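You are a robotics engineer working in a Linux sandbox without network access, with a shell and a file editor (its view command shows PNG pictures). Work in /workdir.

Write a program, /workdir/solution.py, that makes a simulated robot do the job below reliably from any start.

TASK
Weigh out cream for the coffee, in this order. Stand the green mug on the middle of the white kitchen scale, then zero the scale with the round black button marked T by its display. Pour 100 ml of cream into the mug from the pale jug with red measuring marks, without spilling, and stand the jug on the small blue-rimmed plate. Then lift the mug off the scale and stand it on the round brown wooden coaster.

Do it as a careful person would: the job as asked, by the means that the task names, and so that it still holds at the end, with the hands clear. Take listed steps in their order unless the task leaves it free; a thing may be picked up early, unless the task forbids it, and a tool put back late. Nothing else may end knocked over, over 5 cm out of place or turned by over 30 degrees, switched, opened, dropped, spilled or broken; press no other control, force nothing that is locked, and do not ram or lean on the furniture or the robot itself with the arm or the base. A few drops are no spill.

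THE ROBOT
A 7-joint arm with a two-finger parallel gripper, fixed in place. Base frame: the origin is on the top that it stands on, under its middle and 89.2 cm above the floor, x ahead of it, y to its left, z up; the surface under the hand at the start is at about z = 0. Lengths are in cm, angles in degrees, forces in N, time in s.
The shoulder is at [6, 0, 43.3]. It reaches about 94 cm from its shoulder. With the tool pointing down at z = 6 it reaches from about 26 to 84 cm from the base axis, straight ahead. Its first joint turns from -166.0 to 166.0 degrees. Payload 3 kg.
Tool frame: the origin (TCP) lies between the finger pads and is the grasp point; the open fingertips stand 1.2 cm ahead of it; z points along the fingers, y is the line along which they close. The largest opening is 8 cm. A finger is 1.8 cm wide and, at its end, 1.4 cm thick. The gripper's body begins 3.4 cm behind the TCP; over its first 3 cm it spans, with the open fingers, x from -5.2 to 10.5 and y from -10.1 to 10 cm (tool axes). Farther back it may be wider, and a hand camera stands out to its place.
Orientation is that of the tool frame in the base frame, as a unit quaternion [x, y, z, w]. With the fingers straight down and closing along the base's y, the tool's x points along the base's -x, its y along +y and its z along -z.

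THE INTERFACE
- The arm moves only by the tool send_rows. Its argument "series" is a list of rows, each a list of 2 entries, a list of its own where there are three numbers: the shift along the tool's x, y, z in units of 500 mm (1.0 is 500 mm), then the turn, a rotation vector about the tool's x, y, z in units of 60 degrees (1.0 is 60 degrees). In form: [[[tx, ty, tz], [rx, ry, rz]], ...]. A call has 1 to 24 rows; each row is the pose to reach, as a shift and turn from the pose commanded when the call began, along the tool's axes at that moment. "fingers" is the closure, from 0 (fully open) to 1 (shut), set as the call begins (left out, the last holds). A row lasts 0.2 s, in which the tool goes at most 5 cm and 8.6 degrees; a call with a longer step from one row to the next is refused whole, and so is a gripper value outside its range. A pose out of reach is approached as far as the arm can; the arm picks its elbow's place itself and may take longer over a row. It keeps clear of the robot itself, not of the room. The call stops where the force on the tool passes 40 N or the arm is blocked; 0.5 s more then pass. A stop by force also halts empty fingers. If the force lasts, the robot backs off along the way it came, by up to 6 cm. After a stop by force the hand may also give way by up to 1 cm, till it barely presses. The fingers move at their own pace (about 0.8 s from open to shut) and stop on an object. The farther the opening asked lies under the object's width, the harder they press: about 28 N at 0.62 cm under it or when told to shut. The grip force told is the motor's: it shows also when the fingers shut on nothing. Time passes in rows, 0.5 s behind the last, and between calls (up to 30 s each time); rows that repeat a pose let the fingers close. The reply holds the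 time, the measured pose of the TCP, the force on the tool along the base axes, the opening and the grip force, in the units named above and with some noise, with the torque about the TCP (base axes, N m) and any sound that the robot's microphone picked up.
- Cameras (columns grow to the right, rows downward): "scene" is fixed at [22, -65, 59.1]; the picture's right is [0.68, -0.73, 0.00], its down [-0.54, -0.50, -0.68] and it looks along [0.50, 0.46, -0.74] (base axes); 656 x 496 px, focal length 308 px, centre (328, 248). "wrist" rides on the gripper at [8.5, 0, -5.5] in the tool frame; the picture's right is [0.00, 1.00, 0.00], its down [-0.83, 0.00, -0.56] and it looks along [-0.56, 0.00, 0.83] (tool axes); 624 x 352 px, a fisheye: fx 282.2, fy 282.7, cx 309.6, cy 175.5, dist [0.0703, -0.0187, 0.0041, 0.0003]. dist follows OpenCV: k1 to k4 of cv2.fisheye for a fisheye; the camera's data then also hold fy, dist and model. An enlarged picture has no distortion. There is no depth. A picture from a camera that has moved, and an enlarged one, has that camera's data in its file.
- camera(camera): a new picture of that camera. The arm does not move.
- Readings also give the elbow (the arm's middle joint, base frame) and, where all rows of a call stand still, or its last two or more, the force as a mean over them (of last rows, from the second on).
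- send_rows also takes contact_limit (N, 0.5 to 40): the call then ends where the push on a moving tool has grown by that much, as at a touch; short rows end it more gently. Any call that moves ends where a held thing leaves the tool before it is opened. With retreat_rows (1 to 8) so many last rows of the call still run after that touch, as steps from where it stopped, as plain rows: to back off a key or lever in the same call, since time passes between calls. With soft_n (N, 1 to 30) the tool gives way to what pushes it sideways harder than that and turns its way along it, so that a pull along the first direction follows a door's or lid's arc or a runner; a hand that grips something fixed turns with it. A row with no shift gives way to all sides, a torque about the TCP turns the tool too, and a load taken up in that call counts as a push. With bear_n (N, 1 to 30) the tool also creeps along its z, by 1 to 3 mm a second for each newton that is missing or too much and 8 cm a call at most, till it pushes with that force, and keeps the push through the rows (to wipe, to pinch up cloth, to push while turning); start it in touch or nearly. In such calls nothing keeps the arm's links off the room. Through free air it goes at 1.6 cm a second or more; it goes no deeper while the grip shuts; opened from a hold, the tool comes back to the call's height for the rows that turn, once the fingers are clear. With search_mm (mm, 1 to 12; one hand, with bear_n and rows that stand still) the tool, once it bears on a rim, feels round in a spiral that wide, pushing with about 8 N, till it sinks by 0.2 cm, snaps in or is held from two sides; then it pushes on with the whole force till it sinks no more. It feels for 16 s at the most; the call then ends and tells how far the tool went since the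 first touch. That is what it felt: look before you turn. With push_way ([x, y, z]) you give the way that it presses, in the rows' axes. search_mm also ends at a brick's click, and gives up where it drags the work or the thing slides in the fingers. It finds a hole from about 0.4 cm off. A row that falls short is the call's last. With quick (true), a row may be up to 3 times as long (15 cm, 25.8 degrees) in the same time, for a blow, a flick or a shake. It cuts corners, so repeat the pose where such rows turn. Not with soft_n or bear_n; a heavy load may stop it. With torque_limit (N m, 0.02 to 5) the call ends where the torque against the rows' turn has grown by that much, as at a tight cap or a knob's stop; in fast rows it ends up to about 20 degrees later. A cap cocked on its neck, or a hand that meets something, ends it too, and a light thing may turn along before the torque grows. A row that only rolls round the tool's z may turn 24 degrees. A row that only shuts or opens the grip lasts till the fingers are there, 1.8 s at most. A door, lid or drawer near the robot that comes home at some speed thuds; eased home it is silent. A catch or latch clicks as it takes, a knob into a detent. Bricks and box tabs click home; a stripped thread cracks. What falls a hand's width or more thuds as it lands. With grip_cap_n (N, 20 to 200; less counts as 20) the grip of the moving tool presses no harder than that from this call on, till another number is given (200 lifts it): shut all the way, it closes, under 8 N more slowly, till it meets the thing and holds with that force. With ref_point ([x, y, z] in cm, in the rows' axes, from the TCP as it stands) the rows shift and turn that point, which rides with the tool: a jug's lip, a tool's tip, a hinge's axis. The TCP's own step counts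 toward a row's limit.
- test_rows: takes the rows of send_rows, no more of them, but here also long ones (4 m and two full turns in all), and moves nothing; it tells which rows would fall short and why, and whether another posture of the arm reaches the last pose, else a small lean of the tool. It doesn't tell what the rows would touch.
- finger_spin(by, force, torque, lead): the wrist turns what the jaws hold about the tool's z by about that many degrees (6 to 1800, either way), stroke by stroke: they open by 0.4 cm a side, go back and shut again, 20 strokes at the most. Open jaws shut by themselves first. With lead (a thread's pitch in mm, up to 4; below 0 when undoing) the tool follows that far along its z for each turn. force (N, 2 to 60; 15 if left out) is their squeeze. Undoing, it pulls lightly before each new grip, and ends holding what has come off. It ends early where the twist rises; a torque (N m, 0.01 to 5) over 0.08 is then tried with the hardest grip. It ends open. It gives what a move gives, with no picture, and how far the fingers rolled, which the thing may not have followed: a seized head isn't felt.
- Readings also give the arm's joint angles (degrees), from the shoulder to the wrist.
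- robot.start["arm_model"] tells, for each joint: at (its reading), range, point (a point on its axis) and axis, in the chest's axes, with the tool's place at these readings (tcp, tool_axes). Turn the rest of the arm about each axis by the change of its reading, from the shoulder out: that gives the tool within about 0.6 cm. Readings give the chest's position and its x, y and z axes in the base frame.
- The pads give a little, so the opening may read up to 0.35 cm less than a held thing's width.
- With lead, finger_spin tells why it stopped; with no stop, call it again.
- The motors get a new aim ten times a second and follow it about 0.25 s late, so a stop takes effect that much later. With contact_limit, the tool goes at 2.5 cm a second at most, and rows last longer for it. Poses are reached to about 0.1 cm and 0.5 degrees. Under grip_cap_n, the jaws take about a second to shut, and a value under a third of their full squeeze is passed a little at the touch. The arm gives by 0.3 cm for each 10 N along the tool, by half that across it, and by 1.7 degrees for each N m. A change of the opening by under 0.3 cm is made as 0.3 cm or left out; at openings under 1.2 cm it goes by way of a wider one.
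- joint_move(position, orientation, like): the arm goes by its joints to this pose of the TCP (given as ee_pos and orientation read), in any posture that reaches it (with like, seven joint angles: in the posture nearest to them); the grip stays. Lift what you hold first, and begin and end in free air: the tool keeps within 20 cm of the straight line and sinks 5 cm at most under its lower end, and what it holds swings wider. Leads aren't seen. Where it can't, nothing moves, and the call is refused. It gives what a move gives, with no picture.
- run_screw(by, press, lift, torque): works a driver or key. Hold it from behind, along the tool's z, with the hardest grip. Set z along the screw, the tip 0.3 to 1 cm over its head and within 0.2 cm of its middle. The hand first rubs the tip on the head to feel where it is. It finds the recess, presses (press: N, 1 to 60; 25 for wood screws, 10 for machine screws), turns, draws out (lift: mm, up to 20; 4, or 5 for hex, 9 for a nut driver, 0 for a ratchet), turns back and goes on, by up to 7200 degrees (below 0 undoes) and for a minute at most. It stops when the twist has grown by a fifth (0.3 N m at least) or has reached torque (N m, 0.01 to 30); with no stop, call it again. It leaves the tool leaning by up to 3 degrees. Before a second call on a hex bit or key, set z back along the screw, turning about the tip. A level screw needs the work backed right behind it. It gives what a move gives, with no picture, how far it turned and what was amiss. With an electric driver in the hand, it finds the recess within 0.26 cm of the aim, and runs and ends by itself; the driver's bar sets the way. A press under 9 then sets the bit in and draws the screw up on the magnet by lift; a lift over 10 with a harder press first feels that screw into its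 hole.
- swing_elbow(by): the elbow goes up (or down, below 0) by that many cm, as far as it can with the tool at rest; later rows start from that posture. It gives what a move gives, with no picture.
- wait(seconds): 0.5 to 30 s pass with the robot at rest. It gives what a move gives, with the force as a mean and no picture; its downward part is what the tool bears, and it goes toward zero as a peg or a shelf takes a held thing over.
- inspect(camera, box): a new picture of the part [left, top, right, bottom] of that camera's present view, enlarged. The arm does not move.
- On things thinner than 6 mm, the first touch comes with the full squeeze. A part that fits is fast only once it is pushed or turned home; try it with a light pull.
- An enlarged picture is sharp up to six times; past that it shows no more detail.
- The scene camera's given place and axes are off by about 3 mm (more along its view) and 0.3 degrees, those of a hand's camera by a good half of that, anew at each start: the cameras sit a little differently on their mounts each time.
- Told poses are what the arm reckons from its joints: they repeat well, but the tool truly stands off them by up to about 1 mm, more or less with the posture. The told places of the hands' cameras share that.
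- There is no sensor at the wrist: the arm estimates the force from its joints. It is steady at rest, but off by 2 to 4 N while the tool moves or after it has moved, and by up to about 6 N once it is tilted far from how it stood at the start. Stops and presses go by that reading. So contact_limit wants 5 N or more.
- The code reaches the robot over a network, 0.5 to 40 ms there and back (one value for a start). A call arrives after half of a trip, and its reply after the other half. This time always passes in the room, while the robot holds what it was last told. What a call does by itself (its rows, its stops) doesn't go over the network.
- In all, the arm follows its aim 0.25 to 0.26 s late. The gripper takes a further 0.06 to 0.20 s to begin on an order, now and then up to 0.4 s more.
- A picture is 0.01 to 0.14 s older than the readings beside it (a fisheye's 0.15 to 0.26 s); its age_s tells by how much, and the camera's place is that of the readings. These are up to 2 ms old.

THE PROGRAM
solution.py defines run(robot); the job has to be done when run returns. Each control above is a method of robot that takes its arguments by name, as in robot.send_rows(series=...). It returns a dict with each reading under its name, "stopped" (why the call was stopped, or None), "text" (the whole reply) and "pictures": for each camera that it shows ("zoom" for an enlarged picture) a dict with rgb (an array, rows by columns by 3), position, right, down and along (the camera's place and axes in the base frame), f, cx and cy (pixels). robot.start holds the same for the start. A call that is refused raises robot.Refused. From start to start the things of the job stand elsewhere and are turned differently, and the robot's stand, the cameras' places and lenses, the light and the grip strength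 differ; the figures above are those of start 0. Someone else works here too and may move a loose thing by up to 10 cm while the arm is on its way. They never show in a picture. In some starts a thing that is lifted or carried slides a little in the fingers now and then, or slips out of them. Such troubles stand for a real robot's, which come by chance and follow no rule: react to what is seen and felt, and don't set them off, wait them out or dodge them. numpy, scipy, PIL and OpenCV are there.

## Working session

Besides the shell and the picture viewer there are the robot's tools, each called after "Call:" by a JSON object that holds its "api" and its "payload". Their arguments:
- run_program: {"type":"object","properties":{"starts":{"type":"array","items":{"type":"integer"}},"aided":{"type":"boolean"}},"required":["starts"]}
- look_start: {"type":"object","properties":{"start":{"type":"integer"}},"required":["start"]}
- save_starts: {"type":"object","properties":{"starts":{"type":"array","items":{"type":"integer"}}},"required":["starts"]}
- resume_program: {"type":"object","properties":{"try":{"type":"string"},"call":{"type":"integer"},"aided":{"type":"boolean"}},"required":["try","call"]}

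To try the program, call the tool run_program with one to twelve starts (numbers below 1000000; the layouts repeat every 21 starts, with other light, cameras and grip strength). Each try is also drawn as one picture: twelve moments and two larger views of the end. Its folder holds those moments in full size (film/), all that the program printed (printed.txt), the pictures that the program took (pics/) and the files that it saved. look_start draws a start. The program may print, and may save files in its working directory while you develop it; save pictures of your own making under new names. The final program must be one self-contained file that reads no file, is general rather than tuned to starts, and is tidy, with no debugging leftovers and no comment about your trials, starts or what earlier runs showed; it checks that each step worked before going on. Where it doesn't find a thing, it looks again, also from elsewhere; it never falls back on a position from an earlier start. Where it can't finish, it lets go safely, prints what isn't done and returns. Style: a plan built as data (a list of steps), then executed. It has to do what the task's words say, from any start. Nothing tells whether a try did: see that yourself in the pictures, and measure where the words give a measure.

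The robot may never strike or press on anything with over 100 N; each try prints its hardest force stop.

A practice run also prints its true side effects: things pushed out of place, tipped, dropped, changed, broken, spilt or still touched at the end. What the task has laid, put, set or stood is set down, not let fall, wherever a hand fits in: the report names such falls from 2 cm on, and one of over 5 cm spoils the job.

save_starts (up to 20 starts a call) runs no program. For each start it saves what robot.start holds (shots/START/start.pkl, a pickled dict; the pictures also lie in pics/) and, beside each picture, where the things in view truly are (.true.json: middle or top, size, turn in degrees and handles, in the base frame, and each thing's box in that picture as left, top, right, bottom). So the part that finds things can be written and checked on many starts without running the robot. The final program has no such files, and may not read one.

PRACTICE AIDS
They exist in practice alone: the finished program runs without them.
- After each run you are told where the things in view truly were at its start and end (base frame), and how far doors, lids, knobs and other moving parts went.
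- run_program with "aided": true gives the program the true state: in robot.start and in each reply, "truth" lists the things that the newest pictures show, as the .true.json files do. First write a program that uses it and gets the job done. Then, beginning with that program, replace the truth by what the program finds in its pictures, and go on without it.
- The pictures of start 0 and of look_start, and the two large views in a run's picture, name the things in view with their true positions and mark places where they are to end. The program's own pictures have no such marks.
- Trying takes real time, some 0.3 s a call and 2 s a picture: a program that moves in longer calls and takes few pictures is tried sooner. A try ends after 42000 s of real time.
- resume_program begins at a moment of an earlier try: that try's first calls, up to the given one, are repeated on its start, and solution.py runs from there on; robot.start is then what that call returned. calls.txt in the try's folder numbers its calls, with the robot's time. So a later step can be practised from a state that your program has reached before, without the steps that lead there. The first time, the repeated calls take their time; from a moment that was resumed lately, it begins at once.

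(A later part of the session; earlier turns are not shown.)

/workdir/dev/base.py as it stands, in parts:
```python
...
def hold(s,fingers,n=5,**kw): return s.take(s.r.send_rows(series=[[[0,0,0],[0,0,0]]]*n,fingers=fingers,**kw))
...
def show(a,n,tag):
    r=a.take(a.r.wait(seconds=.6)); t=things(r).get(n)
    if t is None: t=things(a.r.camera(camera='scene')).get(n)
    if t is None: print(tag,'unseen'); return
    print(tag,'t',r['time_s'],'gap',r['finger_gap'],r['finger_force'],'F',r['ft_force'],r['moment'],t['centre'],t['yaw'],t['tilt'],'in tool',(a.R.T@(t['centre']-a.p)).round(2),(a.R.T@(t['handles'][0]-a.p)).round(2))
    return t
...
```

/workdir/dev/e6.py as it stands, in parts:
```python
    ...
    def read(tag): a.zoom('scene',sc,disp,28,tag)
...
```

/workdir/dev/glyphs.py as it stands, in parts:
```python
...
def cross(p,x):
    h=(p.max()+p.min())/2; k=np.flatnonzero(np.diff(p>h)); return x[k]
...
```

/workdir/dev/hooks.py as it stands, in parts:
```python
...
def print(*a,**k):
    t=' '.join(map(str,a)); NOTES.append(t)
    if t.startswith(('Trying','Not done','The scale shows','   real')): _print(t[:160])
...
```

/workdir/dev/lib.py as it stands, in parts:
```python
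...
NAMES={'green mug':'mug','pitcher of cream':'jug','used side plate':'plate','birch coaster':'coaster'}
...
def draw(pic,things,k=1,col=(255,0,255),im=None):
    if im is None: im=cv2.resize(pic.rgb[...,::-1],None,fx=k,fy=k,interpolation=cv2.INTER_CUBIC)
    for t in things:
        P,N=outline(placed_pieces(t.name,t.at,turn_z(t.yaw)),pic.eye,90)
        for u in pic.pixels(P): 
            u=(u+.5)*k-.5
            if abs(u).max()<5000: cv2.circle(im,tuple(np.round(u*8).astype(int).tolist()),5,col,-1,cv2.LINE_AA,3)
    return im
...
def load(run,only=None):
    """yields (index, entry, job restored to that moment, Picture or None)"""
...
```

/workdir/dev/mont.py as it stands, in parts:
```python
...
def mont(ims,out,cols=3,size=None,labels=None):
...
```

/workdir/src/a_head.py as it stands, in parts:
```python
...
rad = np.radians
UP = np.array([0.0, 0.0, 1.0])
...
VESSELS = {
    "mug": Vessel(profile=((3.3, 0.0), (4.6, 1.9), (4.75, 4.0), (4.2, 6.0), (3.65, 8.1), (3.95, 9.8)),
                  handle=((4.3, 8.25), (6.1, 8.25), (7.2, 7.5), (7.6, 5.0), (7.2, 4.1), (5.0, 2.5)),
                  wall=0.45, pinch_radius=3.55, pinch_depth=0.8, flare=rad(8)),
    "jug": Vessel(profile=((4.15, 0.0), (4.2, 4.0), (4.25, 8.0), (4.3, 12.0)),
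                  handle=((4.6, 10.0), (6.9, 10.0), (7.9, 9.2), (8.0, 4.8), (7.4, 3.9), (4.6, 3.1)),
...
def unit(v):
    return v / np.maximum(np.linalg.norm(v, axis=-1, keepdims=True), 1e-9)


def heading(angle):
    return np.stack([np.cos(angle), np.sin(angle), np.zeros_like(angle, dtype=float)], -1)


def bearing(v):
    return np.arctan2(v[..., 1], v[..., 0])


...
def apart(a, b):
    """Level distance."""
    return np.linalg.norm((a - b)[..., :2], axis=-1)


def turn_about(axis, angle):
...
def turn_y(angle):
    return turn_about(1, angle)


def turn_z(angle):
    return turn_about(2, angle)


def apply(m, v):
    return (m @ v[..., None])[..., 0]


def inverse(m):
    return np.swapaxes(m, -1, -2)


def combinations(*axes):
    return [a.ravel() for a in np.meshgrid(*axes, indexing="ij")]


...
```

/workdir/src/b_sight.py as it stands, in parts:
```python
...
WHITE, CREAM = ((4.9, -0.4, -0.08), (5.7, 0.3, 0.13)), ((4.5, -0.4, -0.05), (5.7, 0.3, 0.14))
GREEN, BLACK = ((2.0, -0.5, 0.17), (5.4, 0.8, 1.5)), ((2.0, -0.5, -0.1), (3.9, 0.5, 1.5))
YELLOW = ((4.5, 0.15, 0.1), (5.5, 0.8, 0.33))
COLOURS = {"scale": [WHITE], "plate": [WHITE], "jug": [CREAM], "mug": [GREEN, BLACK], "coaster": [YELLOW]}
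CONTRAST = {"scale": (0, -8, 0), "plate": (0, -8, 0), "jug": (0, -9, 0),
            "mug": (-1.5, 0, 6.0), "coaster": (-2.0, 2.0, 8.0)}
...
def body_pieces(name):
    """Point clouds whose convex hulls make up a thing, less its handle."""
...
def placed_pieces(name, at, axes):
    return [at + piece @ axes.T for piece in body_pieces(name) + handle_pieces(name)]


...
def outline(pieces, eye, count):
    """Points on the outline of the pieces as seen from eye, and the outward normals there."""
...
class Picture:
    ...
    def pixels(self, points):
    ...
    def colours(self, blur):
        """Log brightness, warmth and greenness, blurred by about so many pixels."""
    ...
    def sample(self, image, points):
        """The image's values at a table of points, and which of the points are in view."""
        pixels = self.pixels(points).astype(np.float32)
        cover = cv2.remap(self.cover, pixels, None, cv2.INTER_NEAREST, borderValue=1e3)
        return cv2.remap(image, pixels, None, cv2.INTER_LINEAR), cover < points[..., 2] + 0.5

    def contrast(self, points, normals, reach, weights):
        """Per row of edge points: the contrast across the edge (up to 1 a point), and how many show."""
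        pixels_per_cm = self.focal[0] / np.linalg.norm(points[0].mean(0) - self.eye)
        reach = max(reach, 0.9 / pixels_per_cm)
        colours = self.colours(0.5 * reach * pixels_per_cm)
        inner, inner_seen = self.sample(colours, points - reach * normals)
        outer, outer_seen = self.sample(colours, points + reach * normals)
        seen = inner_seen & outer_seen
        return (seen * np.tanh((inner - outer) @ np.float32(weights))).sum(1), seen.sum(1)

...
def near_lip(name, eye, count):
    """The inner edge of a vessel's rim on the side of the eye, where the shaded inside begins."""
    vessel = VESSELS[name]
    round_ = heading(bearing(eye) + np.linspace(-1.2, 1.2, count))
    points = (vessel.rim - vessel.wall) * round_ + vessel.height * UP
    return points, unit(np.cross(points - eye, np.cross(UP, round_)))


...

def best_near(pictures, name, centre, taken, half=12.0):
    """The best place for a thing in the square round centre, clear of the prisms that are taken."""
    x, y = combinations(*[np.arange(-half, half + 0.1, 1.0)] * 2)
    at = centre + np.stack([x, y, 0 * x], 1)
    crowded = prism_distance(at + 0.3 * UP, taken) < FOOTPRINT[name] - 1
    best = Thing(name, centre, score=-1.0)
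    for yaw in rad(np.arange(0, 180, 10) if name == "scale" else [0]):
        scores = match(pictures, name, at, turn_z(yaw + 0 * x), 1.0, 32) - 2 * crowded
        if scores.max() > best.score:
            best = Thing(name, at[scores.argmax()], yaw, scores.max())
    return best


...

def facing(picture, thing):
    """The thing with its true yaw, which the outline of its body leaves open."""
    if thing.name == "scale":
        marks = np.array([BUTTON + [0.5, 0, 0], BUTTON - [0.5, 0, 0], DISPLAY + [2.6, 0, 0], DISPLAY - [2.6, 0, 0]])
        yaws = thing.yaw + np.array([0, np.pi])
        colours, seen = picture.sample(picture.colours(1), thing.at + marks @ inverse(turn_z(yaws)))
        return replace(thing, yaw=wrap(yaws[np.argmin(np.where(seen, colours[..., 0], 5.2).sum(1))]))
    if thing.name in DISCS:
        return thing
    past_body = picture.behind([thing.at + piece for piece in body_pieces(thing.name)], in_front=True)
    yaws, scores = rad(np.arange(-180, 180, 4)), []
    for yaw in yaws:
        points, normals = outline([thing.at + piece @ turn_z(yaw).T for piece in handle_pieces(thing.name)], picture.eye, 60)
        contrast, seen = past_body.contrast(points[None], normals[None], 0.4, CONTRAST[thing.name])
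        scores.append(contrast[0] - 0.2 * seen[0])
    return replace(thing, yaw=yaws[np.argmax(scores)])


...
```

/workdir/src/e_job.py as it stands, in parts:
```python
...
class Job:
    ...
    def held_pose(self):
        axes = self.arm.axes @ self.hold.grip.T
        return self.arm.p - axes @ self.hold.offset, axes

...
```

View /workdir/dev/m.png

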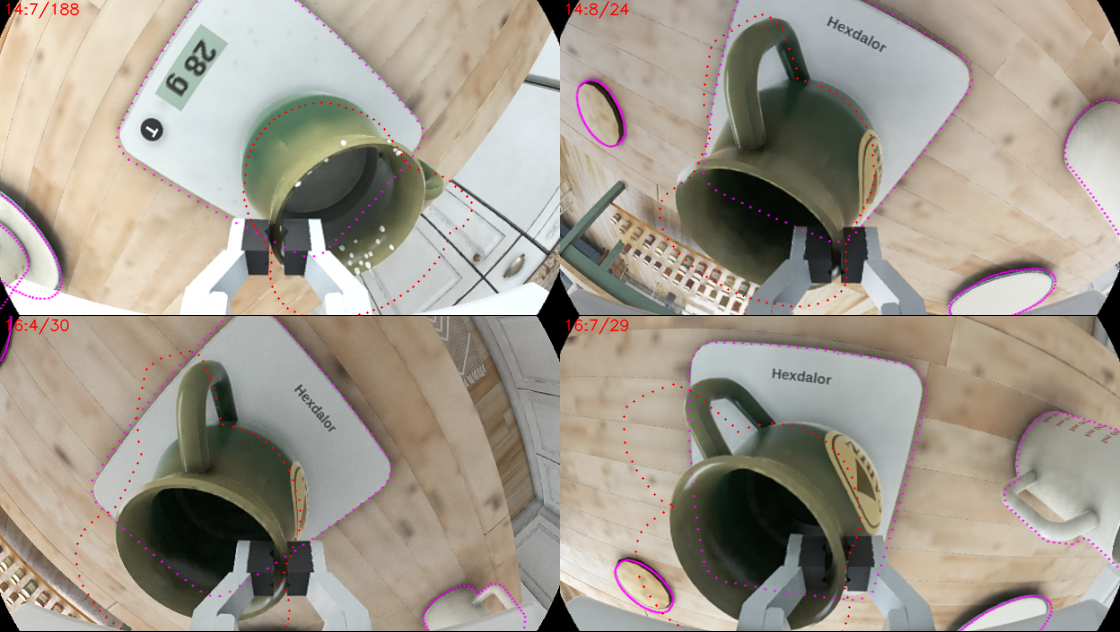

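```bash
cd /workdir; mkdir -p dev/p; cat > dev/p/a.py <<'E'
import os
INSET=float(os.environ.get('INSET',1.0)); PRIOR=float(os.environ.get('PRIOR',0.2)); ABS=float(os.environ.get('ABS',0)); RING=float(os.environ.get('RING',0))
def edge_scores(self,points,normals,reach,weights,name=None,unsigned=0):
    ppc=self.focal[0]/np.linalg.norm(points[0].mean(0)-self.eye)
    reach=max(reach,0.9/ppc); colours=self.colours(0.5*reach*ppc)
    inner,a=self.sample(colours,points-reach*normals); outer,b=self.sample(colours,points+reach*normals)
    seen=a&b; d=inner-outer
    s=np.tanh(d@np.float32(weights)+unsigned*np.abs(d[...,0]))
    if name:
        col,c=self.sample(self.colours(1.5),points-max(INSET,reach)*normals); bad=c.copy()
        for low,high in COLOURS[name]: bad&=cv2.inRange(col,low,high)==0
        s=s-bad
    return (seen*s).sum(1),seen.sum(1)
def match(pictures,name,at,axes,reach,count=48):
    total=seen=0; middle=len(at)//2
    for picture in pictures:
        eye=(picture.eye-at[middle])@axes[middle]
        edges=[(*outline(body_pieces(name),eye,count),CONTRAST[name],name,ABS if name=='jug' else 0)]
        if name in VESSELS: edges.append((*near_lip(name,eye,count//4),(-6,0,0),None,0))
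        for edge,across,weights,nm,un in edges:
            c,s=edge_scores(picture,at[:,None]+edge@inverse(axes),across@inverse(axes),reach,weights,nm,un)
            total,seen=total+c,seen+s
    return total/(seen+PRIOR*count)
E
export OPENBLAS_NUM_THREADS=1
(python3 dev/bench.py cp | cut -c1-150 > /tmp/b0.txt) & (PRIOR=0.12 python3 dev/bench.py cp dev/p/a.py | cut -c1-150 > /tmp/b1.txt); wait; cat /tmp/b0.txt; echo; cat /tmp/b1.txt
```

```text
close coaster    n=13  score min 0.53 p10 0.58 med 0.66 | err med 0.20 max 0.32 | 3rd max 0.00 | worst 12:0/10(0.53,0.1) 14:19/11(0.58,0.2) 14:20/9(0.
close jug        n=13  score min 0.59 p10 0.62 med 0.65 | err med 0.21 max 0.34 | 3rd max 2.00 | worst 14:5/11(0.59,0.2) 14:1/12(0.61,0.1) 14:8/11(0.6
close jug up     n=12  score min 0.05 p10 0.12 med 0.16 | err med 14.04 max 19.43 | 3rd max 178.00 | worst 14:20/145(0.05,15.3) 14:4/133(0.12,1.7) 14:
close mug        n=17  score min 0.55 p10 0.57 med 0.63 | err med 0.22 max 0.46 | 3rd max 3.00 | worst 12:0/8(0.55,0.1) 14:19/8(0.55,0.2) 14:10/7(0.58
close mug up     n=25  score min -0.26 p10 -0.14 med 0.20 | err med 0.28 max 22.52 | 3rd max 168.00 | worst 12:0/216(-0.26,0.1) 14:20/166(-0.20,0.2) 1
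close plate      n=13  score min 0.76 p10 0.77 med 0.81 | err med 0.17 max 0.34 | 3rd max 0.00 | worst 14:2/5(0.76,0.0) 12:0/5(0.77,0.1) 14:4/5(0.78,0
close scale      n=13  score min 0.68 p10 0.68 med 0.71 | err med 0.20 max 0.35 | 3rd max 0.29 | worst 14:8/3(0.68,0.2) 14:19/3(0.68,0.3) 14:1/3(0.69,
false coaster    n=51  score min -0.30 p10 0.03 med 0.45 | err med 0.00 max 0.00 | 3rd max 0.00 | worst 14:10/22(-0.30,0.0) 14:20/12(-0.21,0.0) 14:9/2
false jug        n=48  score min -0.21 p10 -0.20 med -0.13 | err med 0.00 max 0.00 | 3rd max 0.00 | worst 12:0/3(-0.21,0.0) 14:6/3(-0.21,0.0) 14:6/9(-
false mug        n=47  score min -0.33 p10 -0.15 med 0.50 | err med 0.00 max 0.00 | 3rd max 0.00 | worst 14:1/10(-0.33,0.0) 14:7/10(-0.32,0.0) 14:9/10
false plate      n=47  score min -0.25 p10 -0.24 med -0.11 | err med 0.00 max 0.00 | 3rd max 0.00 | worst 12:0/3(-0.25,0.0) 14:5/3(-0.25,0.0) 14:1/3(-
false scale      n=36  score min -0.30 p10 -0.24 med -0.17 | err med 0.00 max 0.00 | 3rd max 0.00 | worst 14:10/7(-0.30,0.0) 14:9/5(-0.30,0.0) 14:1/8(
hover coaster    n=10  score min 0.24 p10 0.36 med 0.54 | err med 0.19 max 0.44 | 3rd max 0.00 | worst 14:5/152(0.24,0.4) 14:9/161(0.38,0.4) 14:20/158
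hover plate      n=10  score min 0.19 p10 0.60 med 0.73 | err med 0.27 max 0.69 | 3rd max 0.00 | worst 14:4/125(0.19,0.7) 14:7/171(0.65,0.3) 12:0/185(
hover scale      n=23  score min 0.36 p10 0.48 med 0.57 | err med 0.23 max 1.63 | 3rd max 0.00 | worst 14:7/40(0.36,0.8) 14:8/144(0.38,0.2) 12:0/28(0.
pin jug high     n=21  score min 0.29 p10 0.49 med 0.63 | err med 0.18 max 0.39 | 3rd max 0.00 | worst 14:5/46(0.29,0.2) 14:9/56(0.47,0.1) 14:19/51(0.
pin jug low      n=20  score min 0.24 p10 0.42 med 0.50 | err med 0.19 max 0.38 | 3rd max 0.00 | worst 14:5/48(0.24,0.2) 14:19/53(0.34,0.2) 14:9/58(0.
pin mug high     n=28  score min -0.11 p10 0.19 med 0.57 | err med 0.19 max 0.48 | 3rd max 0.00 | worst 12:0/195(-0.11,0.1) 14:19/140(0.10,0.3) 12:0/1
pin mug low      n=24  score min 0.28 p10 0.33 med 0.62 | err med 0.20 max 0.54 | 3rd max 0.00 | worst 14:19/142(0.28,0.3) 14:7/184(0.31,0.1) 14:10/17

close coaster    n=13  score min 0.57 p10 0.63 med 0.70 | err med 0.20 max 0.32 | 3rd max 0.00 | worst 12:0/10(0.57,0.1) 14:19/11(0.62,0.2) 14:20/9(0.
close jug        n=13  score min 0.62 p10 0.65 med 0.69 | err med 0.21 max 0.34 | 3rd max 2.00 | worst 14:5/11(0.62,0.2) 14:1/12(0.65,0.1) 14:8/11(0.6
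close jug up     n=12  score min 0.08 p10 0.13 med 0.17 | err med 15.10 max 20.07 | 3rd max 178.00 | worst 14:20/145(0.08,20.1) 14:4/133(0.12,1.7) 14:
close mug        n=17  score min 0.58 p10 0.60 med 0.66 | err med 0.22 max 0.46 | 3rd max 3.00 | worst 12:0/8(0.58,0.1) 14:19/8(0.59,0.2) 14:10/7(0.62
close mug up     n=25  score min 0.11 p10 0.31 med 0.68 | err med 0.25 max 12.03 | 3rd max 137.00 | worst 14:19/162(0.11,12.0) 12:0/216(0.18,0.2) 14:2
close plate      n=13  score min 0.81 p10 0.83 med 0.87 | err med 0.17 max 0.34 | 3rd max 0.00 | worst 14:2/5(0.81,0.0) 12:0/5(0.83,0.1) 14:4/5(0.84,0
close scale      n=13  score min 0.72 p10 0.73 med 0.76 | err med 0.20 max 0.35 | 3rd max 0.29 | worst 14:8/3(0.72,0.2) 14:19/3(0.73,0.3) 14:1/3(0.74,
false coaster    n=51  score min -0.23 p10 -0.11 med 0.50 | err med 0.00 max 0.00 | 3rd max 0.00 | worst 14:20/12(-0.23,0.0) 14:6/7(-0.17,0.0) 14:9/20
false jug        n=48  score min -0.22 p10 -0.21 med -0.14 | err med 0.00 max 0.00 | 3rd max 0.00 | worst 12:0/3(-0.22,0.0) 14:6/3(-0.22,0.0) 14:6/9(-
false mug        n=47  score min -0.05 p10 0.06 med 0.54 | err med 0.00 max 0.00 | 3rd max 0.00 | worst 14:1/10(-0.05,0.0) 14:10/22(-0.02,0.0) 14:7/10
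false plate      n=47  score min -0.27 p10 -0.22 med -0.11 | err med 0.00 max 0.00 | 3rd max 0.00 | worst 14:5/3(-0.27,0.0) 14:10/3(-0.26,0.0) 12:0/3(
false scale      n=36  score min -0.37 p10 -0.27 med -0.16 | err med 0.00 max 0.00 | 3rd max 0.00 | worst 14:9/5(-0.37,0.0) 14:7/5(-0.29,0.0) 14:9/10(
hover coaster    n=10  score min 0.52 p10 0.53 med 0.64 | err med 0.21 max 0.67 | 3rd max 0.00 | worst 14:19/151(0.52,0.7) 14:5/152(0.53,0.3) 14:20/15
hover plate      n=10  score min 0.72 p10 0.74 med 0.81 | err med 0.26 max 0.36 | 3rd max 0.00 | worst 14:4/125(0.72,0.3) 14:7/171(0.74,0.3) 12:0/185(
hover scale      n=23  score min 0.44 p10 0.59 med 0.68 | err med 0.20 max 1.63 | 3rd max 0.00 | worst 14:7/40(0.44,0.8) 14:8/144(0.48,0.3) 12:0/28(0.
pin jug high     n=21  score min 0.49 p10 0.59 med 0.66 | err med 0.18 max 0.39 | 3rd max 0.00 | worst 14:9/56(0.49,0.1) 14:19/51(0.57,0.3) 14:5/46(0.
pin jug low      n=20  score min 0.46 p10 0.50 med 0.54 | err med 0.20 max 0.38 | 3rd max 0.00 | worst 14:5/48(0.46,0.2) 14:9/58(0.47,0.1) 14:10/75(0.
pin mug high     n=28  score min 0.33 p10 0.61 med 0.71 | err med 0.18 max 0.35 | 3rd max 0.00 | worst 12:0/195(0.33,0.0) 14:19/140(0.49,0.2) 12:0/198
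pin mug low      n=24  score min 0.40 p10 0.65 med 0.74 | err med 0.19 max 0.39 | 3rd max 0.00 | worst 14:7/32(0.40,0.3) 14:19/142(0.51,0.3) 12:0/200(
```

```bash
cd /workdir; export OPENBLAS_NUM_THREADS=1; cat > dev/crop.py <<'E'
exec(open('/workdir/dev/lib.py').read())
ims=[];lab=[]
for a in sys.argv[1:]:
    run,k,n=a.split('/')
    for i,e,j,pic in load(run,lambda i,e:i==int(k)):
        t=e['T'][n]; u=pic.pixels(np.vstack(placed_pieces(n,t.at,turn_z(t.yaw)))); c=(u.max(0)+u.min(0))/2; h=max(np.ptp(u,axis=0).max()*.7,40)
        im=draw(pic,[t],3); im=cv2.getRectSubPix(im,(int(6*h),int(6*h)),tuple((3*c).tolist()))
        ims.append(im); lab.append(a)
mont(ims,'/workdir/dev/m.png',4,(280,280),lab)
E
python3 dev/crop.py 14:20/145/jug 14:4/133/jug 12:0/192/jug 14:19/162/mug 12:0/216/mug 12:0/195/mug 14:7/32/mug 14:5/48/jug
```

```text
(no output)
```

View /workdir/dev/m.png

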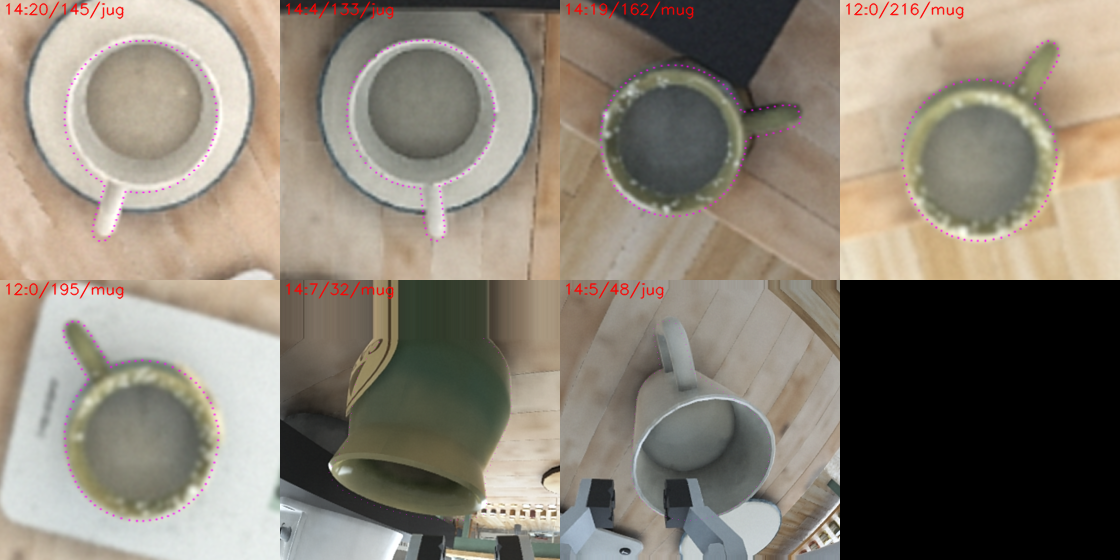

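```bash
cd /workdir; export OPENBLAS_NUM_THREADS=1; cat > dev/p/b.py <<'E'
import os
INSET=float(os.environ.get('INSET',1.0)); PRIOR=float(os.environ.get('PRIOR',0.12)); W=float(os.environ.get('W',8)); MODE=int(os.environ.get('MODE',0))
COLOURS['mug']=[GREEN,BLACK]+([((3.9,-0.15,0.03),(5.0,0.35,0.2))] if MODE&1 else [])
def edge_scores(self,points,normals,reach,weights,name=None):
    ppc=self.focal[0]/np.linalg.norm(points[0].mean(0)-self.eye)
    reach=max(reach,0.9/ppc); colours=self.colours(0.5*reach*ppc)
    inner,a=self.sample(colours,points-reach*normals); outer,b=self.sample(colours,points+reach*normals)
    seen=a&b; d=inner-outer
    s=np.tanh(d@np.float32(weights))
    if name:
        col,c=self.sample(self.colours(1.5),points-max(INSET,reach)*normals); bad=c.copy()
        for low,high in COLOURS[name]: bad&=cv2.inRange(col,low,high)==0
        s=s-bad
    return (seen*s).sum(1),seen.sum(1)
def lip(name,eye,count,span):
    v=VESSELS[name]; r=heading(bearing(eye)+np.linspace(-span,span,count)); p=(v.rim-v.wall)*r+v.height*UP
    return p,unit(np.cross(p-eye,np.cross(UP,r)))
def match(pictures,name,at,axes,reach,count=48):
    total=seen=0; middle=len(at)//2
    for picture in pictures:
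        eye=(picture.eye-at[middle])@axes[middle]
        if name=='jug' and at[middle,2]>1: edges=[(*lip(name,eye,count,3.1),(-W,0,0),name)]
        else:
            edges=[(*outline(body_pieces(name),eye,count),CONTRAST[name],name)]
            if name in VESSELS: edges.append((*lip(name,eye,count//4,1.2),(-6,0,0),None))
        for edge,across,weights,nm in edges:
            c,s=edge_scores(picture,at[:,None]+edge@inverse(axes),across@inverse(axes),reach,weights,nm)
            total,seen=total+c,seen+s
    return total/(seen+PRIOR*count)
E
(MODE=1 python3 dev/bench.py cp dev/p/b.py | cut -c1-170 |grep -E 'up|mug|false jug' > /tmp/b0.txt) & (W=14 INSET=0.5 python3 dev/bench.py cp dev/p/b.py | cut -c1-170|grep -E 'up|mug|false jug' > /tmp/b1.txt); wait; cat /tmp/b0.txt; echo; cat /tmp/b1.txt
```

```text
close jug up     n=12  score min 0.68 p10 0.70 med 0.77 | err med 0.28 max 0.56 | 3rd max 2.00 | worst 14:7/179(0.68,0.3) 14:7/217(0.69,0.3) 14:7/200(0.72,0.2) | maxerr 1
close mug        n=17  score min 0.58 p10 0.60 med 0.66 | err med 0.22 max 0.46 | 3rd max 3.00 | worst 12:0/8(0.58,0.1) 14:19/8(0.59,0.2) 14:10/7(0.62,0.2) | maxerr 14:2/
close mug up     n=25  score min 0.37 p10 0.49 med 0.69 | err med 0.22 max 0.51 | 3rd max 2.00 | worst 12:0/216(0.37,0.2) 14:19/162(0.48,0.3) 14:20/166(0.48,0.1) | maxerr
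false jug        n=48  score min -0.22 p10 -0.21 med -0.14 | err med 0.00 max 0.00 | 3rd max 0.00 | worst 12:0/3(-0.22,0.0) 14:6/3(-0.22,0.0) 14:10/3(-0.22,0.0) | maxerr 
false mug        n=47  score min -0.34 p10 -0.09 med 0.32 | err med 0.00 max 0.00 | 3rd max 0.00 | worst 14:1/10(-0.34,0.0) 14:5/11(-0.28,0.0) 14:19/14(-0.26,0.0) | maxer
pin mug high     n=28  score min 0.51 p10 0.63 med 0.74 | err med 0.19 max 0.35 | 3rd max 0.00 | worst 12:0/195(0.51,0.1) 12:0/198(0.62,0.3) 12:0/14(0.63,0.3) | maxerr 14
pin mug low      n=24  score min 0.41 p10 0.68 med 0.75 | err med 0.19 max 0.34 | 3rd max 0.00 | worst 14:7/32(0.41,0.3) 12:0/200(0.67,0.2) 14:8/16(0.67,0.3) | maxerr 14:

close jug up     n=12  score min 0.83 p10 0.83 med 0.87 | err med 0.30 max 0.56 | 3rd max 2.00 | worst 14:7/217(0.83,0.4) 14:7/179(0.83,0.4) 14:7/200(0.84,0.3) | maxerr 1
close mug        n=17  score min 0.51 p10 0.60 med 0.66 | err med 0.22 max 0.46 | 3rd max 3.00 | worst 14:19/8(0.51,0.1) 12:0/8(0.58,0.1) 14:10/7(0.62,0.2) | maxerr 14:2/
close mug up     n=25  score min 0.33 p10 0.45 med 0.69 | err med 0.24 max 0.55 | 3rd max 2.00 | worst 12:0/216(0.33,0.1) 14:19/162(0.34,0.3) 12:0/195(0.43,0.1) | maxerr 
false jug        n=48  score min -0.26 p10 -0.21 med -0.12 | err med 0.00 max 0.00 | 3rd max 0.00 | worst 14:6/9(-0.26,0.0) 14:19/8(-0.22,0.0) 12:0/3(-0.22,0.0) | maxerr 
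false mug        n=47  score min 0.10 p10 0.27 med 0.54 | err med 0.00 max 0.00 | 3rd max 0.00 | worst 14:4/5(0.10,0.0) 14:1/10(0.10,0.0) 14:9/10(0.17,0.0) | maxerr 14:4/
pin mug high     n=28  score min 0.43 p10 0.62 med 0.72 | err med 0.18 max 0.35 | 3rd max 0.00 | worst 12:0/195(0.43,0.0) 12:0/198(0.53,0.3) 14:7/30(0.61,0.3) | maxerr 14
pin mug low      n=24  score min 0.42 p10 0.65 med 0.75 | err med 0.19 max 0.42 | 3rd max 0.00 | worst 14:7/32(0.42,0.4) 12:0/200(0.58,0.2) 14:19/142(0.64,0.3) | maxerr 1
```

```bash
cd /workdir; export OPENBLAS_NUM_THREADS=1; cp dev/p/b.py dev/p/c.py; cat >> dev/p/c.py <<'E'
K=float(os.environ.get('K',0.85))
def match(pictures,name,at,axes,reach,count=48):
    middle=len(at)//2; tot=np.zeros((2,len(at))); seen=np.zeros((2,len(at)))
    for picture in pictures:
        eye=(picture.eye-at[middle])@axes[middle]
        edges=[(0,*outline(body_pieces(name),eye,count),CONTRAST[name],name)]
        if name in VESSELS: edges.append((0,*lip(name,eye,count//4,1.2),(-6,0,0),None))
        if name=='jug' or (name=='mug' and MODE&2): edges.append((1,*lip(name,eye,count,3.1),(-W,0,0),name))
        for k,edge,across,weights,nm in edges:
            c,s=edge_scores(picture,at[:,None]+edge@inverse(axes),across@inverse(axes),reach,weights,nm)
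            tot[k]+=c; seen[k]+=s
    sc=tot/(seen+PRIOR*count)
    return np.maximum(sc[0],K*sc[1]) if name=='jug' or (name=='mug' and MODE&2) else sc[0]
E
(MODE=3 python3 dev/bench.py cp dev/p/c.py | cut -c1-170 |grep -E 'up|mug|jug' > /tmp/b0.txt) & (MODE=1 python3 dev/bench.py g dev/p/c.py | cut -c1-200 > /tmp/b1.txt); wait; cat /tmp/b0.txt; echo; cat /tmp/b1.txt
```

```text
close jug        n=13  score min 0.65 p10 0.66 med 0.70 | err med 0.21 max 0.34 | 3rd max 2.00 | worst 14:1/12(0.65,0.1) 14:8/11(0.66,0.3) 14:6/11(0.68,0.2) | maxerr 14:8
close jug up     n=12  score min 0.58 p10 0.59 med 0.66 | err med 0.28 max 0.56 | 3rd max 2.00 | worst 14:7/179(0.58,0.3) 14:7/217(0.59,0.3) 14:7/200(0.61,0.2) | maxerr 1
close mug        n=17  score min 0.74 p10 0.74 med 0.75 | err med 0.38 max 0.69 | 3rd max 4.00 | worst 14:10/35(0.74,0.3) 14:2/7(0.74,0.5) 14:19/8(0.74,0.3) | maxerr 14:1
close mug up     n=25  score min 0.57 p10 0.65 med 0.74 | err med 0.40 max 0.65 | 3rd max 4.00 | worst 14:10/187(0.57,0.4) 14:1/160(0.63,0.6) 14:9/169(0.64,0.3) | maxerr 
false jug        n=48  score min -0.42 p10 -0.22 med -0.15 | err med 0.00 max 0.00 | 3rd max 0.00 | worst 14:4/5(-0.42,0.0) 14:2/3(-0.33,0.0) 14:1/5(-0.32,0.0) | maxerr 1
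false mug        n=47  score min -0.73 p10 -0.38 med 0.07 | err med 0.00 max 0.00 | 3rd max 0.00 | worst 14:9/10(-0.73,0.0) 14:7/10(-0.73,0.0) 14:1/10(-0.71,0.0) | maxerr
pin jug high     n=21  score min 0.49 p10 0.63 med 0.69 | err med 0.18 max 0.39 | 3rd max 0.00 | worst 14:9/56(0.49,0.1) 14:13/181(0.63,0.3) 14:13/91(0.63,0.2) | maxerr 1
pin jug low      n=20  score min 0.54 p10 0.59 med 0.62 | err med 0.23 max 0.49 | 3rd max 0.00 | worst 14:7/64(0.54,0.1) 14:9/58(0.55,0.3) 14:6/93(0.59,0.4) | maxerr 14:1
pin mug high     n=28  score min 0.68 p10 0.72 med 0.75 | err med 0.23 max 0.50 | 3rd max 0.00 | worst 12:0/198(0.68,0.1) 12:0/195(0.70,0.2) 14:19/17(0.71,0.4) | maxerr 1
pin mug low      n=24  score min 0.41 p10 0.70 med 0.75 | err med 0.21 max 0.36 | 3rd max 0.00 | worst 14:7/32(0.41,0.3) 12:0/200(0.68,0.2) 14:19/142(0.69,0.3) | maxerr 1

global coaster   n=13  score min 0.55 p10 0.70 med 0.77 | err med 0.00 max 0.00 | 3rd max 0.63 | worst 14:2(0.55,0.0) 14:7(0.69,0.0) 14:8(0.71,0.0) | maxerr 14:2
global jug       n=13  score min -1.00 p10 0.45 med 0.69 | err med 0.00 max 9.00 | 3rd max 0.72 | worst 14:10(-1.00,9.0) 14:9(0.45,8.0) 14:20(0.47,9.0) | maxerr 14:10
global mug       n=13  score min 0.88 p10 0.89 med 0.92 | err med 0.00 max 0.00 | 3rd max 0.45 | worst 14:9(0.88,0.0) 14:7(0.89,0.0) 14:13(0.89,0.0) | maxerr 14:9
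global plate     n=13  score min 0.48 p10 0.65 med 0.84 | err med 0.00 max 1.00 | 3rd max 0.65 | worst 14:9(0.48,1.0) 12:0(0.61,0.0) 14:2(0.78,0.0) | maxerr 14:9
global scale     n=13  score min 0.74 p10 0.78 med 0.80 | err med 0.00 max 0.00 | 3rd max 0.63 | worst 14:8(0.74,0.0) 14:9(0.78,0.0) 14:1(0.79,0.0) | maxerr 14:8
```

```bash
cd /workdir; export OPENBLAS_NUM_THREADS=1; python3 - <<'E'
import re
p='src/b_sight.py'; s=open(p).read()
s=s.replace('''YELLOW = ((4.5, 0.15, 0.1), (5.5, 0.8, 0.33))
COLOURS = {"scale": [WHITE], "plate": [WHITE], "jug": [CREAM], "mug": [GREEN, BLACK], "coaster": [YELLOW]}
''','''YELLOW, SHADED_CREAM = ((4.4, 0.1, 0.07), (5.5, 0.8, 0.33)), ((3.9, -0.15, 0.03), (5.0, 0.35, 0.2))
COLOURS = {"scale": [WHITE], "plate": [WHITE], "jug": [CREAM], "mug": [GREEN, BLACK, SHADED_CREAM], "coaster": [YELLOW]}
''')
a=s.index('    def contrast(self'); b=s.index('def best_near')
s=s[:a]+'''    def contrast(self, points, normals, reach, weights, palette=()):
        """Per row of edge points: the contrast across the edge, and how many of the points show.

        A point counts up to 1, less 1 if the colour just inside the edge is not in the palette.
        """
        pixels_per_cm = self.focal[0] / np.linalg.norm(points[0].mean(0) - self.eye)
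        reach = max(reach, 0.9 / pixels_per_cm)
        colours = self.colours(0.5 * reach * pixels_per_cm)
        inner, inner_seen = self.sample(colours, points - reach * normals)
        outer, outer_seen = self.sample(colours, points + reach * normals)
        scores, seen = np.tanh((inner - outer) @ np.float32(weights)), inner_seen & outer_seen
        if palette:
            inside, foreign = self.sample(self.colours(1.5), points - max(reach, 1.0) * normals)
            for low, high in palette:
                foreign &= cv2.inRange(inside, low, high) == 0
            scores = scores - foreign
        return (seen * scores).sum(1), seen.sum(1)


def lip(name, eye, count, span):
    """The inner edge of a vessel's rim, where the shaded inside begins, to either side of the eye."""
    vessel = VESSELS[name]
    round_ = heading(bearing(eye) + np.linspace(-span, span, count))
    points = (vessel.rim - vessel.wall) * round_ + vessel.height * UP
    return points, unit(np.cross(points - eye, np.cross(UP, round_)))


def match(pictures, name, at, axes, reach, count=48):
    """How well a thing fits the pictures (up to about 1) in each of several poses near each other."""
    total = seen = 0
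    middle = len(at) // 2
    for picture in pictures:
        eye = (picture.eye - at[middle]) @ axes[middle]
        if name == "jug" and at[middle, 2] > 1:         # over white things only its rim stands out
            edges = [(*lip(name, eye, count, 3.1), (-10, 0, 0), COLOURS[name])]
        else:
            edges = [(*outline(body_pieces(name), eye, count), CONTRAST[name], COLOURS[name])]
            if name in VESSELS:
                edges.append((*lip(name, eye, count // 4, 1.2), (-6, 0, 0), ()))
        for points, normals, weights, palette in edges:
            contrast, shown = picture.contrast(at[:, None] + points @ inverse(axes), normals @ inverse(axes),
                                               reach, weights, palette)
            total, seen = total + contrast, seen + shown
    return total / (seen + 0.12 * count)


'''+s[b:]
s=s.replace('''def facing(picture, thing):''','''def hanging(picture, name, at, axes, pinch):
    """How a vessel hangs that was pinched at this point of it when its foot was at (at, axes).

    Returns the score of the fit, how far the wall has slid down, and the vessel's foot and axes.
    """
    best = np.array([1.0, rad(3), 0, 0])
    for step, slides in ((1.0, 5), (1.0, 2), (0.5, 1), (0.5, 1), (0.25, 1), (0.25, 1)):
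        grid = np.stack(combinations(np.arange(-slides, slides + 1), *[np.arange(-1, 2)] * 3), 1)
        poses = best + step * grid * [0.4, rad(4), rad(4), rad(5)]
        turn = turn_z(poses[:, 3]) @ turn_y(poses[:, 1]) @ turn_about(0, poses[:, 2])
        feet = at + (pinch - apply(turn, pinch + poses[:, :1] * UP)) @ axes.T
        scores = match([picture], name, feet, axes @ turn, max(0.45 * step, 0.15), 96)
        index = scores.argmax()
        best = poses[index]
    return scores[index], best[0], feet[index], axes @ turn[index]


def facing(picture, thing):''')
open(p,'w').write(s)
E
cat > dev/t12.py <<'E'
exec(open('/workdir/dev/lib.py').read())
for a in sys.argv[1:]: exec(open(a).read())
runs=['12:0']+['%d:%s'%(r,d.split('start')[1]) for r in (14,16,17) for d in sorted(glob.glob('/workdir/runs/%03d_start*'%r))]
R=[]
for run in runs:
    for i,e,j,pic in load(run,lambda i,e:e['call']=='camera' and e['kw']['camera']=='wrist' and e['hold'] is not None):
        n=j.hold.name; tr=[t for t in e['rep'].get('truth') or [] if NAMES.get(t['name'])==n]
        if not tr: continue
        t=tr[0]; at,ax=j.held_pose(); v=VESSELS[n]
        sc,slide,foot,A=hanging(pic,n,at,ax,j.hold.offset)
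        low=foot[2]-v.profile[0][0]*np.hypot(A[2,0],A[2,1])
        R.append((n,sc,slide,at[2]-low,at[2]-t['foot_top_z'][0],np.degrees(np.arccos(A[2,2])),t['tilt'],'%s/%d'%(run,i),apart(foot,at)))
for n in VESSELS:
    r=[x for x in R if x[0]==n]; a=np.array([x[1:7] for x in r]); d=a[:,2]-a[:,3]
    print(n,len(r),'score min %.2f p10 %.2f med %.2f; sag err mean %.2f sd %.2f; tilt err sd %.1f; slide p50 %.2f p90 %.2f'%(a[:,0].min(),*np.percentile(a[:,0],[10,50]),d.mean(),d.std(),(a[:,4]-a[:,5]).std(),*np.percentile(a[:,1],[50,90])))
    for x,dd in zip(r,d):
        if abs(dd)>.45 or x[2]>.5 or x[1]<.4: print('  %s score %.2f slide %.1f sag %.1f true %.1f tilt %.0f true %.0f'%(x[7],*x[1:7]))
E
python3 dev/t12.py
```

```text
mug 81 score min 0.44 p10 0.52 med 0.74; sag err mean -0.13 sd 0.69; tilt err sd 2.1; slide p50 0.10 p90 0.80
  12:0/204 score 0.52 slide 0.6 sag 0.5 true 0.1 tilt 7 true 0
  14:19/25 score 0.68 slide 2.5 sag 2.6 true 0.2 tilt 9 true 4
  14:4/21 score 0.72 slide 0.2 sag 0.2 true 0.7 tilt 0 true 3
  14:7/36 score 0.49 slide 0.6 sag 0.6 true 0.2 tilt 4 true 3
  14:7/40 score 0.44 slide -0.7 sag -0.3 true 0.2 tilt 8 true 2
  14:7/188 score 0.71 slide 2.4 sag 2.5 true 2.5 tilt 1 true 4
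  14:8/24 score 0.69 slide 0.8 sag 1.2 true 1.6 tilt 4 true 4
  14:8/148 score 0.61 slide -0.5 sag -0.3 true 0.3 tilt 3 true 4
  14:9/161 score 0.77 slide 0.3 sag 0.7 true 1.1 tilt 4 true 5
  16:12/29 score 0.47 slide -1.5 sag -1.4 true 0.2 tilt 13 true 7
  16:12/48 score 0.51 slide -1.0 sag -0.9 true 0.2 tilt 9 true 8
  16:12/67 score 0.50 slide -1.2 sag -1.2 true 0.2 tilt 11 true 8
  16:12/86 score 0.48 slide -1.0 sag -0.9 true 0.2 tilt 9 true 8
  16:12/105 score 0.56 slide -0.4 sag -0.4 true 0.3 tilt 6 true 7
  16:14/29 score 0.62 slide -0.3 sag -0.3 true 0.3 tilt 6 true 6
  16:14/53 score 0.75 slide 0.6 sag 0.8 true 0.1 tilt 2 true 0
  16:14/58 score 0.74 slide 3.6 sag 4.0 true 0.0 tilt 4 true 0
  16:14/80 score 0.60 slide -0.5 sag -0.6 true 0.3 tilt 6 true 7
  16:4/13 score 0.57 slide 1.2 sag 1.1 true 0.4 tilt 10 true 8
  16:4/30 score 0.70 slide 2.7 sag 2.8 true 2.5 tilt 2 true 3
  16:4/34 score 0.63 slide 2.9 sag 4.1 true 5.5 tilt 16 true 16
  16:7/8 score 0.70 slide 0.8 sag 0.8 true 0.3 tilt 6 true 6
  16:7/29 score 0.61 slide 0.9 sag 2.2 true 2.7 tilt 14 true 10
  16:7/33 score 0.48 slide 1.8 sag 2.4 true 3.0 tilt 7 true 10
  16:8/34 score 0.62 slide 0.2 sag 0.0 true 0.6 tilt 10 true 8
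  16:8/53 score 0.67 slide -1.0 sag -0.8 true 0.2 tilt 8 true 7
  16:8/57 score 0.74 slide -0.6 sag -0.6 true 0.3 tilt 5 true 6
jug 60 score min 0.14 p10 0.48 med 0.69; sag err mean 0.49 sd 0.70; tilt err sd 2.6; slide p50 0.15 p90 1.01
  12:0/58 score 0.74 slide 1.3 sag 1.7 true 1.2 tilt 11 true 6
  12:0/62 score 0.52 slide 2.4 sag 2.7 true 1.2 tilt 6 true 6
  12:0/180 score 0.58 slide -1.0 sag -0.7 true 1.4 tilt 8 true 7
  12:0/185 score 0.80 slide -0.2 sag 0.6 true 1.5 tilt 7 true 7
  14:1/54 score 0.68 slide 0.6 sag 1.0 true 0.2 tilt 9 true 1
  14:1/58 score 0.61 slide 0.1 sag 1.1 true 0.1 tilt 9 true 1
  14:10/158 score 0.54 slide -0.4 sag -0.4 true 0.2 tilt 5 true 1
  14:13/56 score 0.68 slide 0.8 sag 1.2 true 0.2 tilt 6 true 1
  14:13/97 score 0.71 slide 0.2 sag 0.9 true 0.2 tilt 7 true 1
  14:13/101 score 0.70 slide 0.7 sag 1.2 true 0.2 tilt 6 true 1
  14:13/142 score 0.71 slide 0.2 sag 0.9 true 0.1 tilt 6 true 1
  14:13/146 score 0.66 slide 0.4 sag 0.9 true 0.1 tilt 4 true 1
  14:13/187 score 0.71 slide -0.0 sag 0.8 true 0.2 tilt 6 true 1
  14:13/191 score 0.62 slide -0.0 sag 0.8 true 0.1 tilt 6 true 1
  14:13/232 score 0.71 slide 0.2 sag 0.8 true 0.1 tilt 7 true 1
  14:13/236 score 0.65 slide 0.1 sag 0.9 true 0.1 tilt 6 true 1
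  14:19/125 score 0.42 slide 0.8 sag 1.0 true 0.2 tilt 9 true 1
  14:20/132 score 0.28 slide 1.6 sag 2.9 true 1.4 tilt 10 true 6
  14:20/137 score 0.64 slide -0.4 sag 0.6 true 1.3 tilt 9 true 6
  14:4/54 score 0.67 slide 0.2 sag 0.8 true 0.2 tilt 6 true 2
  14:4/58 score 0.75 slide -0.2 sag 0.8 true 0.3 tilt 9 true 1
  14:4/120 score 0.25 slide 2.4 sag 3.0 true 0.8 tilt 5 true 3
  14:5/57 score 0.14 slide 1.1 sag 0.9 true 0.3 tilt 11 true 2
  14:5/130 score 0.69 slide -0.0 sag 0.2 true 0.6 tilt 3 true 2
  14:6/52 score 0.72 slide 0.1 sag 1.0 true 0.2 tilt 7 true 1
  14:6/56 score 0.70 slide 0.8 sag 1.4 true 0.2 tilt 7 true 1
  14:6/97 score 0.72 slide 0.4 sag 1.1 true 0.1 tilt 6 true 1
  14:6/101 score 0.71 slide 0.7 sag 1.3 true 0.1 tilt 6 true 1
  14:6/142 score 0.72 slide 0.2 sag 1.0 true 0.2 tilt 6 true 1
  14:6/146 score 0.66 slide 0.4 sag 1.3 true 0.1 tilt 8 true 1
  14:6/187 score 0.72 slide 0.2 sag 1.0 true 0.2 tilt 6 true 1
  14:6/191 score 0.73 slide 0.9 sag 1.3 true 0.2 tilt 4 true 1
  14:6/232 score 0.72 slide 0.3 sag 1.0 true 0.2 tilt 5 true 1
  14:6/236 score 0.73 slide 0.9 sag 1.3 true 0.2 tilt 6 true 1
  14:7/68 score 0.66 slide 0.4 sag 1.1 true 0.2 tilt 5 true 1
  14:7/72 score 0.68 slide 1.2 sag 1.5 true 0.1 tilt 8 true 1
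  14:8/52 score 0.72 slide 0.4 sag 1.1 true 0.2 tilt 6 true 1
  14:8/56 score 0.68 slide 1.0 sag 1.7 true 0.2 tilt 10 true 1
  14:8/127 score 0.47 slide 0.8 sag 1.1 true 0.3 tilt 3 true 1
  14:9/62 score 0.70 slide -0.2 sag 0.8 true 0.2 tilt 8 true 1
  14:9/67 score 0.71 slide -0.0 sag 0.9 true 0.2 tilt 7 true 1
  14:9/136 score 0.48 slide 0.1 sag 0.9 true 0.3 tilt 6 true 2
```

```bash
cd /workdir; export OPENBLAS_NUM_THREADS=1; cat > dev/p/h.py <<'E'
import os
REG=float(os.environ.get('REG',0.05)); BOTH=int(os.environ.get('BOTH',1)); SPAN=float(os.environ.get('SPAN',3.1))
def match2(picture,name,at,axes,reach,count):
    middle=len(at)//2; eye=(picture.eye-at[middle])@axes[middle]; total=seen=0
    edges=[(*outline(body_pieces(name),eye,count),CONTRAST[name],())]
    edges.append((*lip(name,eye,count//2,SPAN),(-8,0,0),()))
    for points,normals,weights,palette in edges:
        c,s=picture.contrast(at[:,None]+points@inverse(axes),normals@inverse(axes),reach,weights,palette); total,seen=total+c,seen+s
    return total/(seen+.12*count)
def hanging(picture,name,at,axes,pinch):
    def score(poses,reach):
        turn=turn_z(poses[:,3])@turn_y(poses[:,1])@turn_about(0,poses[:,2])
        feet=at+(pinch-apply(turn,pinch+poses[:,:1]*UP))@axes.T
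        pen=REG*(np.abs(poses)@[.5,1/rad(8),1/rad(8),1/rad(12)])+ 1.0*(poses[:,0]<-.3)
        return match2(picture,name,feet,axes@turn,reach,96)-pen,feet,axes@turn
    grid=np.stack(combinations(*[np.arange(-1,2)]*4),1)*[0.4,rad(4),rad(4),rad(5)]
    res=[]
    for s0 in (0,0.9,1.8,2.7):
        best=np.array([s0,rad(2),0,0])
        for step in (1,0.6,0.5,0.3,0.25):
            sc,feet,A=score(best+step*grid,max(.4*step,.15)); i=sc.argmax(); best=(best+step*grid)[i]
        res.append((sc[i],best[0],feet[i],A[i]))
    return max(res,key=lambda r:r[0])
E
sed -i 's/if abs(dd)>.45 or x\[2\]>.5 or x\[1\]<.4/if abs(dd)>.5 or x[3]>1/' dev/t12.py
(python3 dev/t12.py dev/p/h.py > /tmp/b0.txt) & (SPAN=1.3 python3 dev/t12.py dev/p/h.py > /tmp/b1.txt); wait; cat /tmp/b0.txt; echo; cat /tmp/b1.txt
```

```text
mug 81 score min 0.44 p10 0.52 med 0.70; sag err mean -0.20 sd 0.27; tilt err sd 1.6; slide p50 0.04 p90 0.42
  14:7/188 score 0.65 slide 2.2 sag 2.3 true 2.5 tilt 1 true 4
  14:8/24 score 0.66 slide 0.8 sag 1.1 true 1.6 tilt 3 true 4
  14:9/161 score 0.74 slide 0.3 sag 0.6 true 1.1 tilt 3 true 5
  16:13/12 score 0.68 slide 0.0 sag -0.1 true 0.7 tilt 7 true 8
  16:14/58 score 0.74 slide 0.5 sag 0.8 true 0.0 tilt 2 true 0
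  16:4/30 score 0.63 slide 2.4 sag 2.6 true 2.5 tilt 2 true 3
  16:4/34 score 0.45 slide 3.7 sag 4.5 true 5.5 tilt 12 true 16
  16:7/29 score 0.50 slide 1.1 sag 2.2 true 2.7 tilt 11 true 10
  16:7/33 score 0.44 slide 1.3 sag 2.1 true 3.0 tilt 8 true 10
  16:8/29 score 0.71 slide -0.1 sag -0.1 true 0.4 tilt 6 true 8
  16:8/34 score 0.57 slide 0.1 sag -0.0 true 0.6 tilt 8 true 8
  16:8/57 score 0.73 slide -0.2 sag -0.3 true 0.3 tilt 3 true 6
jug 60 score min 0.12 p10 0.27 med 0.36; sag err mean 0.05 sd 0.38; tilt err sd 1.5; slide p50 0.07 p90 0.44
  12:0/180 score 0.21 slide -0.1 sag 0.7 true 1.4 tilt 6 true 7
  12:0/185 score 0.49 slide 0.0 sag 0.4 true 1.5 tilt 3 true 7
  14:20/59 score 0.40 slide 0.3 sag 1.1 true 1.1 tilt 6 true 5
  14:20/132 score 0.24 slide 0.2 sag 0.9 true 1.4 tilt 6 true 6
  14:20/137 score 0.42 slide 0.4 sag 0.6 true 1.3 tilt 2 true 6
  14:4/125 score 0.48 slide 0.4 sag 0.6 true 1.1 tilt 1 true 4
  14:6/56 score 0.30 slide 0.5 sag 0.8 true 0.2 tilt 3 true 1
  14:6/101 score 0.29 slide 0.5 sag 0.8 true 0.1 tilt 3 true 1
  14:6/142 score 0.36 slide 0.3 sag 0.7 true 0.2 tilt 3 true 1
  14:6/146 score 0.29 slide 0.5 sag 0.8 true 0.1 tilt 4 true 1
  14:6/187 score 0.36 slide 0.3 sag 0.7 true 0.2 tilt 3 true 1
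  14:6/191 score 0.29 slide 0.4 sag 0.9 true 0.2 tilt 4 true 1
  14:6/236 score 0.29 slide 0.5 sag 0.8 true 0.2 tilt 3 true 1
  14:8/127 score 0.12 slide 0.5 sag 1.0 true 0.3 tilt 4 true 1

mug 81 score min 0.41 p10 0.58 med 0.74; sag err mean -0.18 sd 0.28; tilt err sd 1.5; slide p50 0.06 p90 0.46
  14:4/21 score 0.74 slide 0.1 sag 0.2 true 0.7 tilt 1 true 3
  14:7/188 score 0.68 slide 2.3 sag 2.4 true 2.5 tilt 1 true 4
  14:8/24 score 0.68 slide 0.8 sag 1.1 true 1.6 tilt 3 true 4
  16:13/12 score 0.72 slide 0.0 sag -0.1 true 0.7 tilt 7 true 8
  16:14/53 score 0.75 slide 0.5 sag 0.7 true 0.1 tilt 3 true 0
  16:14/58 score 0.78 slide 0.4 sag 0.7 true 0.0 tilt 2 true 0
  16:4/30 score 0.65 slide 2.6 sag 2.8 true 2.5 tilt 3 true 3
  16:4/34 score 0.49 slide 3.7 sag 4.5 true 5.5 tilt 12 true 16
  16:7/29 score 0.48 slide 1.4 sag 2.5 true 2.7 tilt 11 true 10
  16:7/33 score 0.48 slide 1.1 sag 2.2 true 3.0 tilt 13 true 10
  16:8/29 score 0.75 slide -0.1 sag -0.1 true 0.4 tilt 6 true 8
  16:8/34 score 0.64 slide 0.0 sag -0.1 true 0.6 tilt 8 true 8
  16:8/57 score 0.77 slide -0.2 sag -0.3 true 0.3 tilt 3 true 6
jug 60 score min 0.23 p10 0.37 med 0.44; sag err mean 0.03 sd 0.40; tilt err sd 1.6; slide p50 0.04 p90 0.38
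  12:0/58 score 0.43 slide 0.6 sag 1.4 true 1.2 tilt 6 true 6
  12:0/180 score 0.35 slide -0.1 sag -0.0 true 1.4 tilt 1 true 7
  12:0/185 score 0.52 slide -0.1 sag 0.4 true 1.5 tilt 3 true 7
  14:20/59 score 0.47 slide 0.5 sag 1.2 true 1.1 tilt 5 true 5
  14:20/132 score 0.41 slide 0.0 sag 0.7 true 1.4 tilt 6 true 6
  14:20/137 score 0.52 slide 0.0 sag 0.7 true 1.3 tilt 6 true 6
  14:4/125 score 0.53 slide 0.5 sag 0.5 true 1.1 tilt 0 true 4
  14:6/101 score 0.37 slide 0.3 sag 0.7 true 0.1 tilt 3 true 1
  14:6/146 score 0.36 slide 0.4 sag 0.8 true 0.1 tilt 4 true 1
  14:6/191 score 0.36 slide 0.4 sag 0.8 true 0.2 tilt 4 true 1
  14:6/236 score 0.37 slide 0.4 sag 0.7 true 0.2 tilt 3 true 1
  14:7/68 score 0.44 slide 0.5 sag 0.8 true 0.2 tilt 2 true 1
  14:7/171 score 0.36 slide 0.5 sag 0.8 true 0.2 tilt 2 true 1
```

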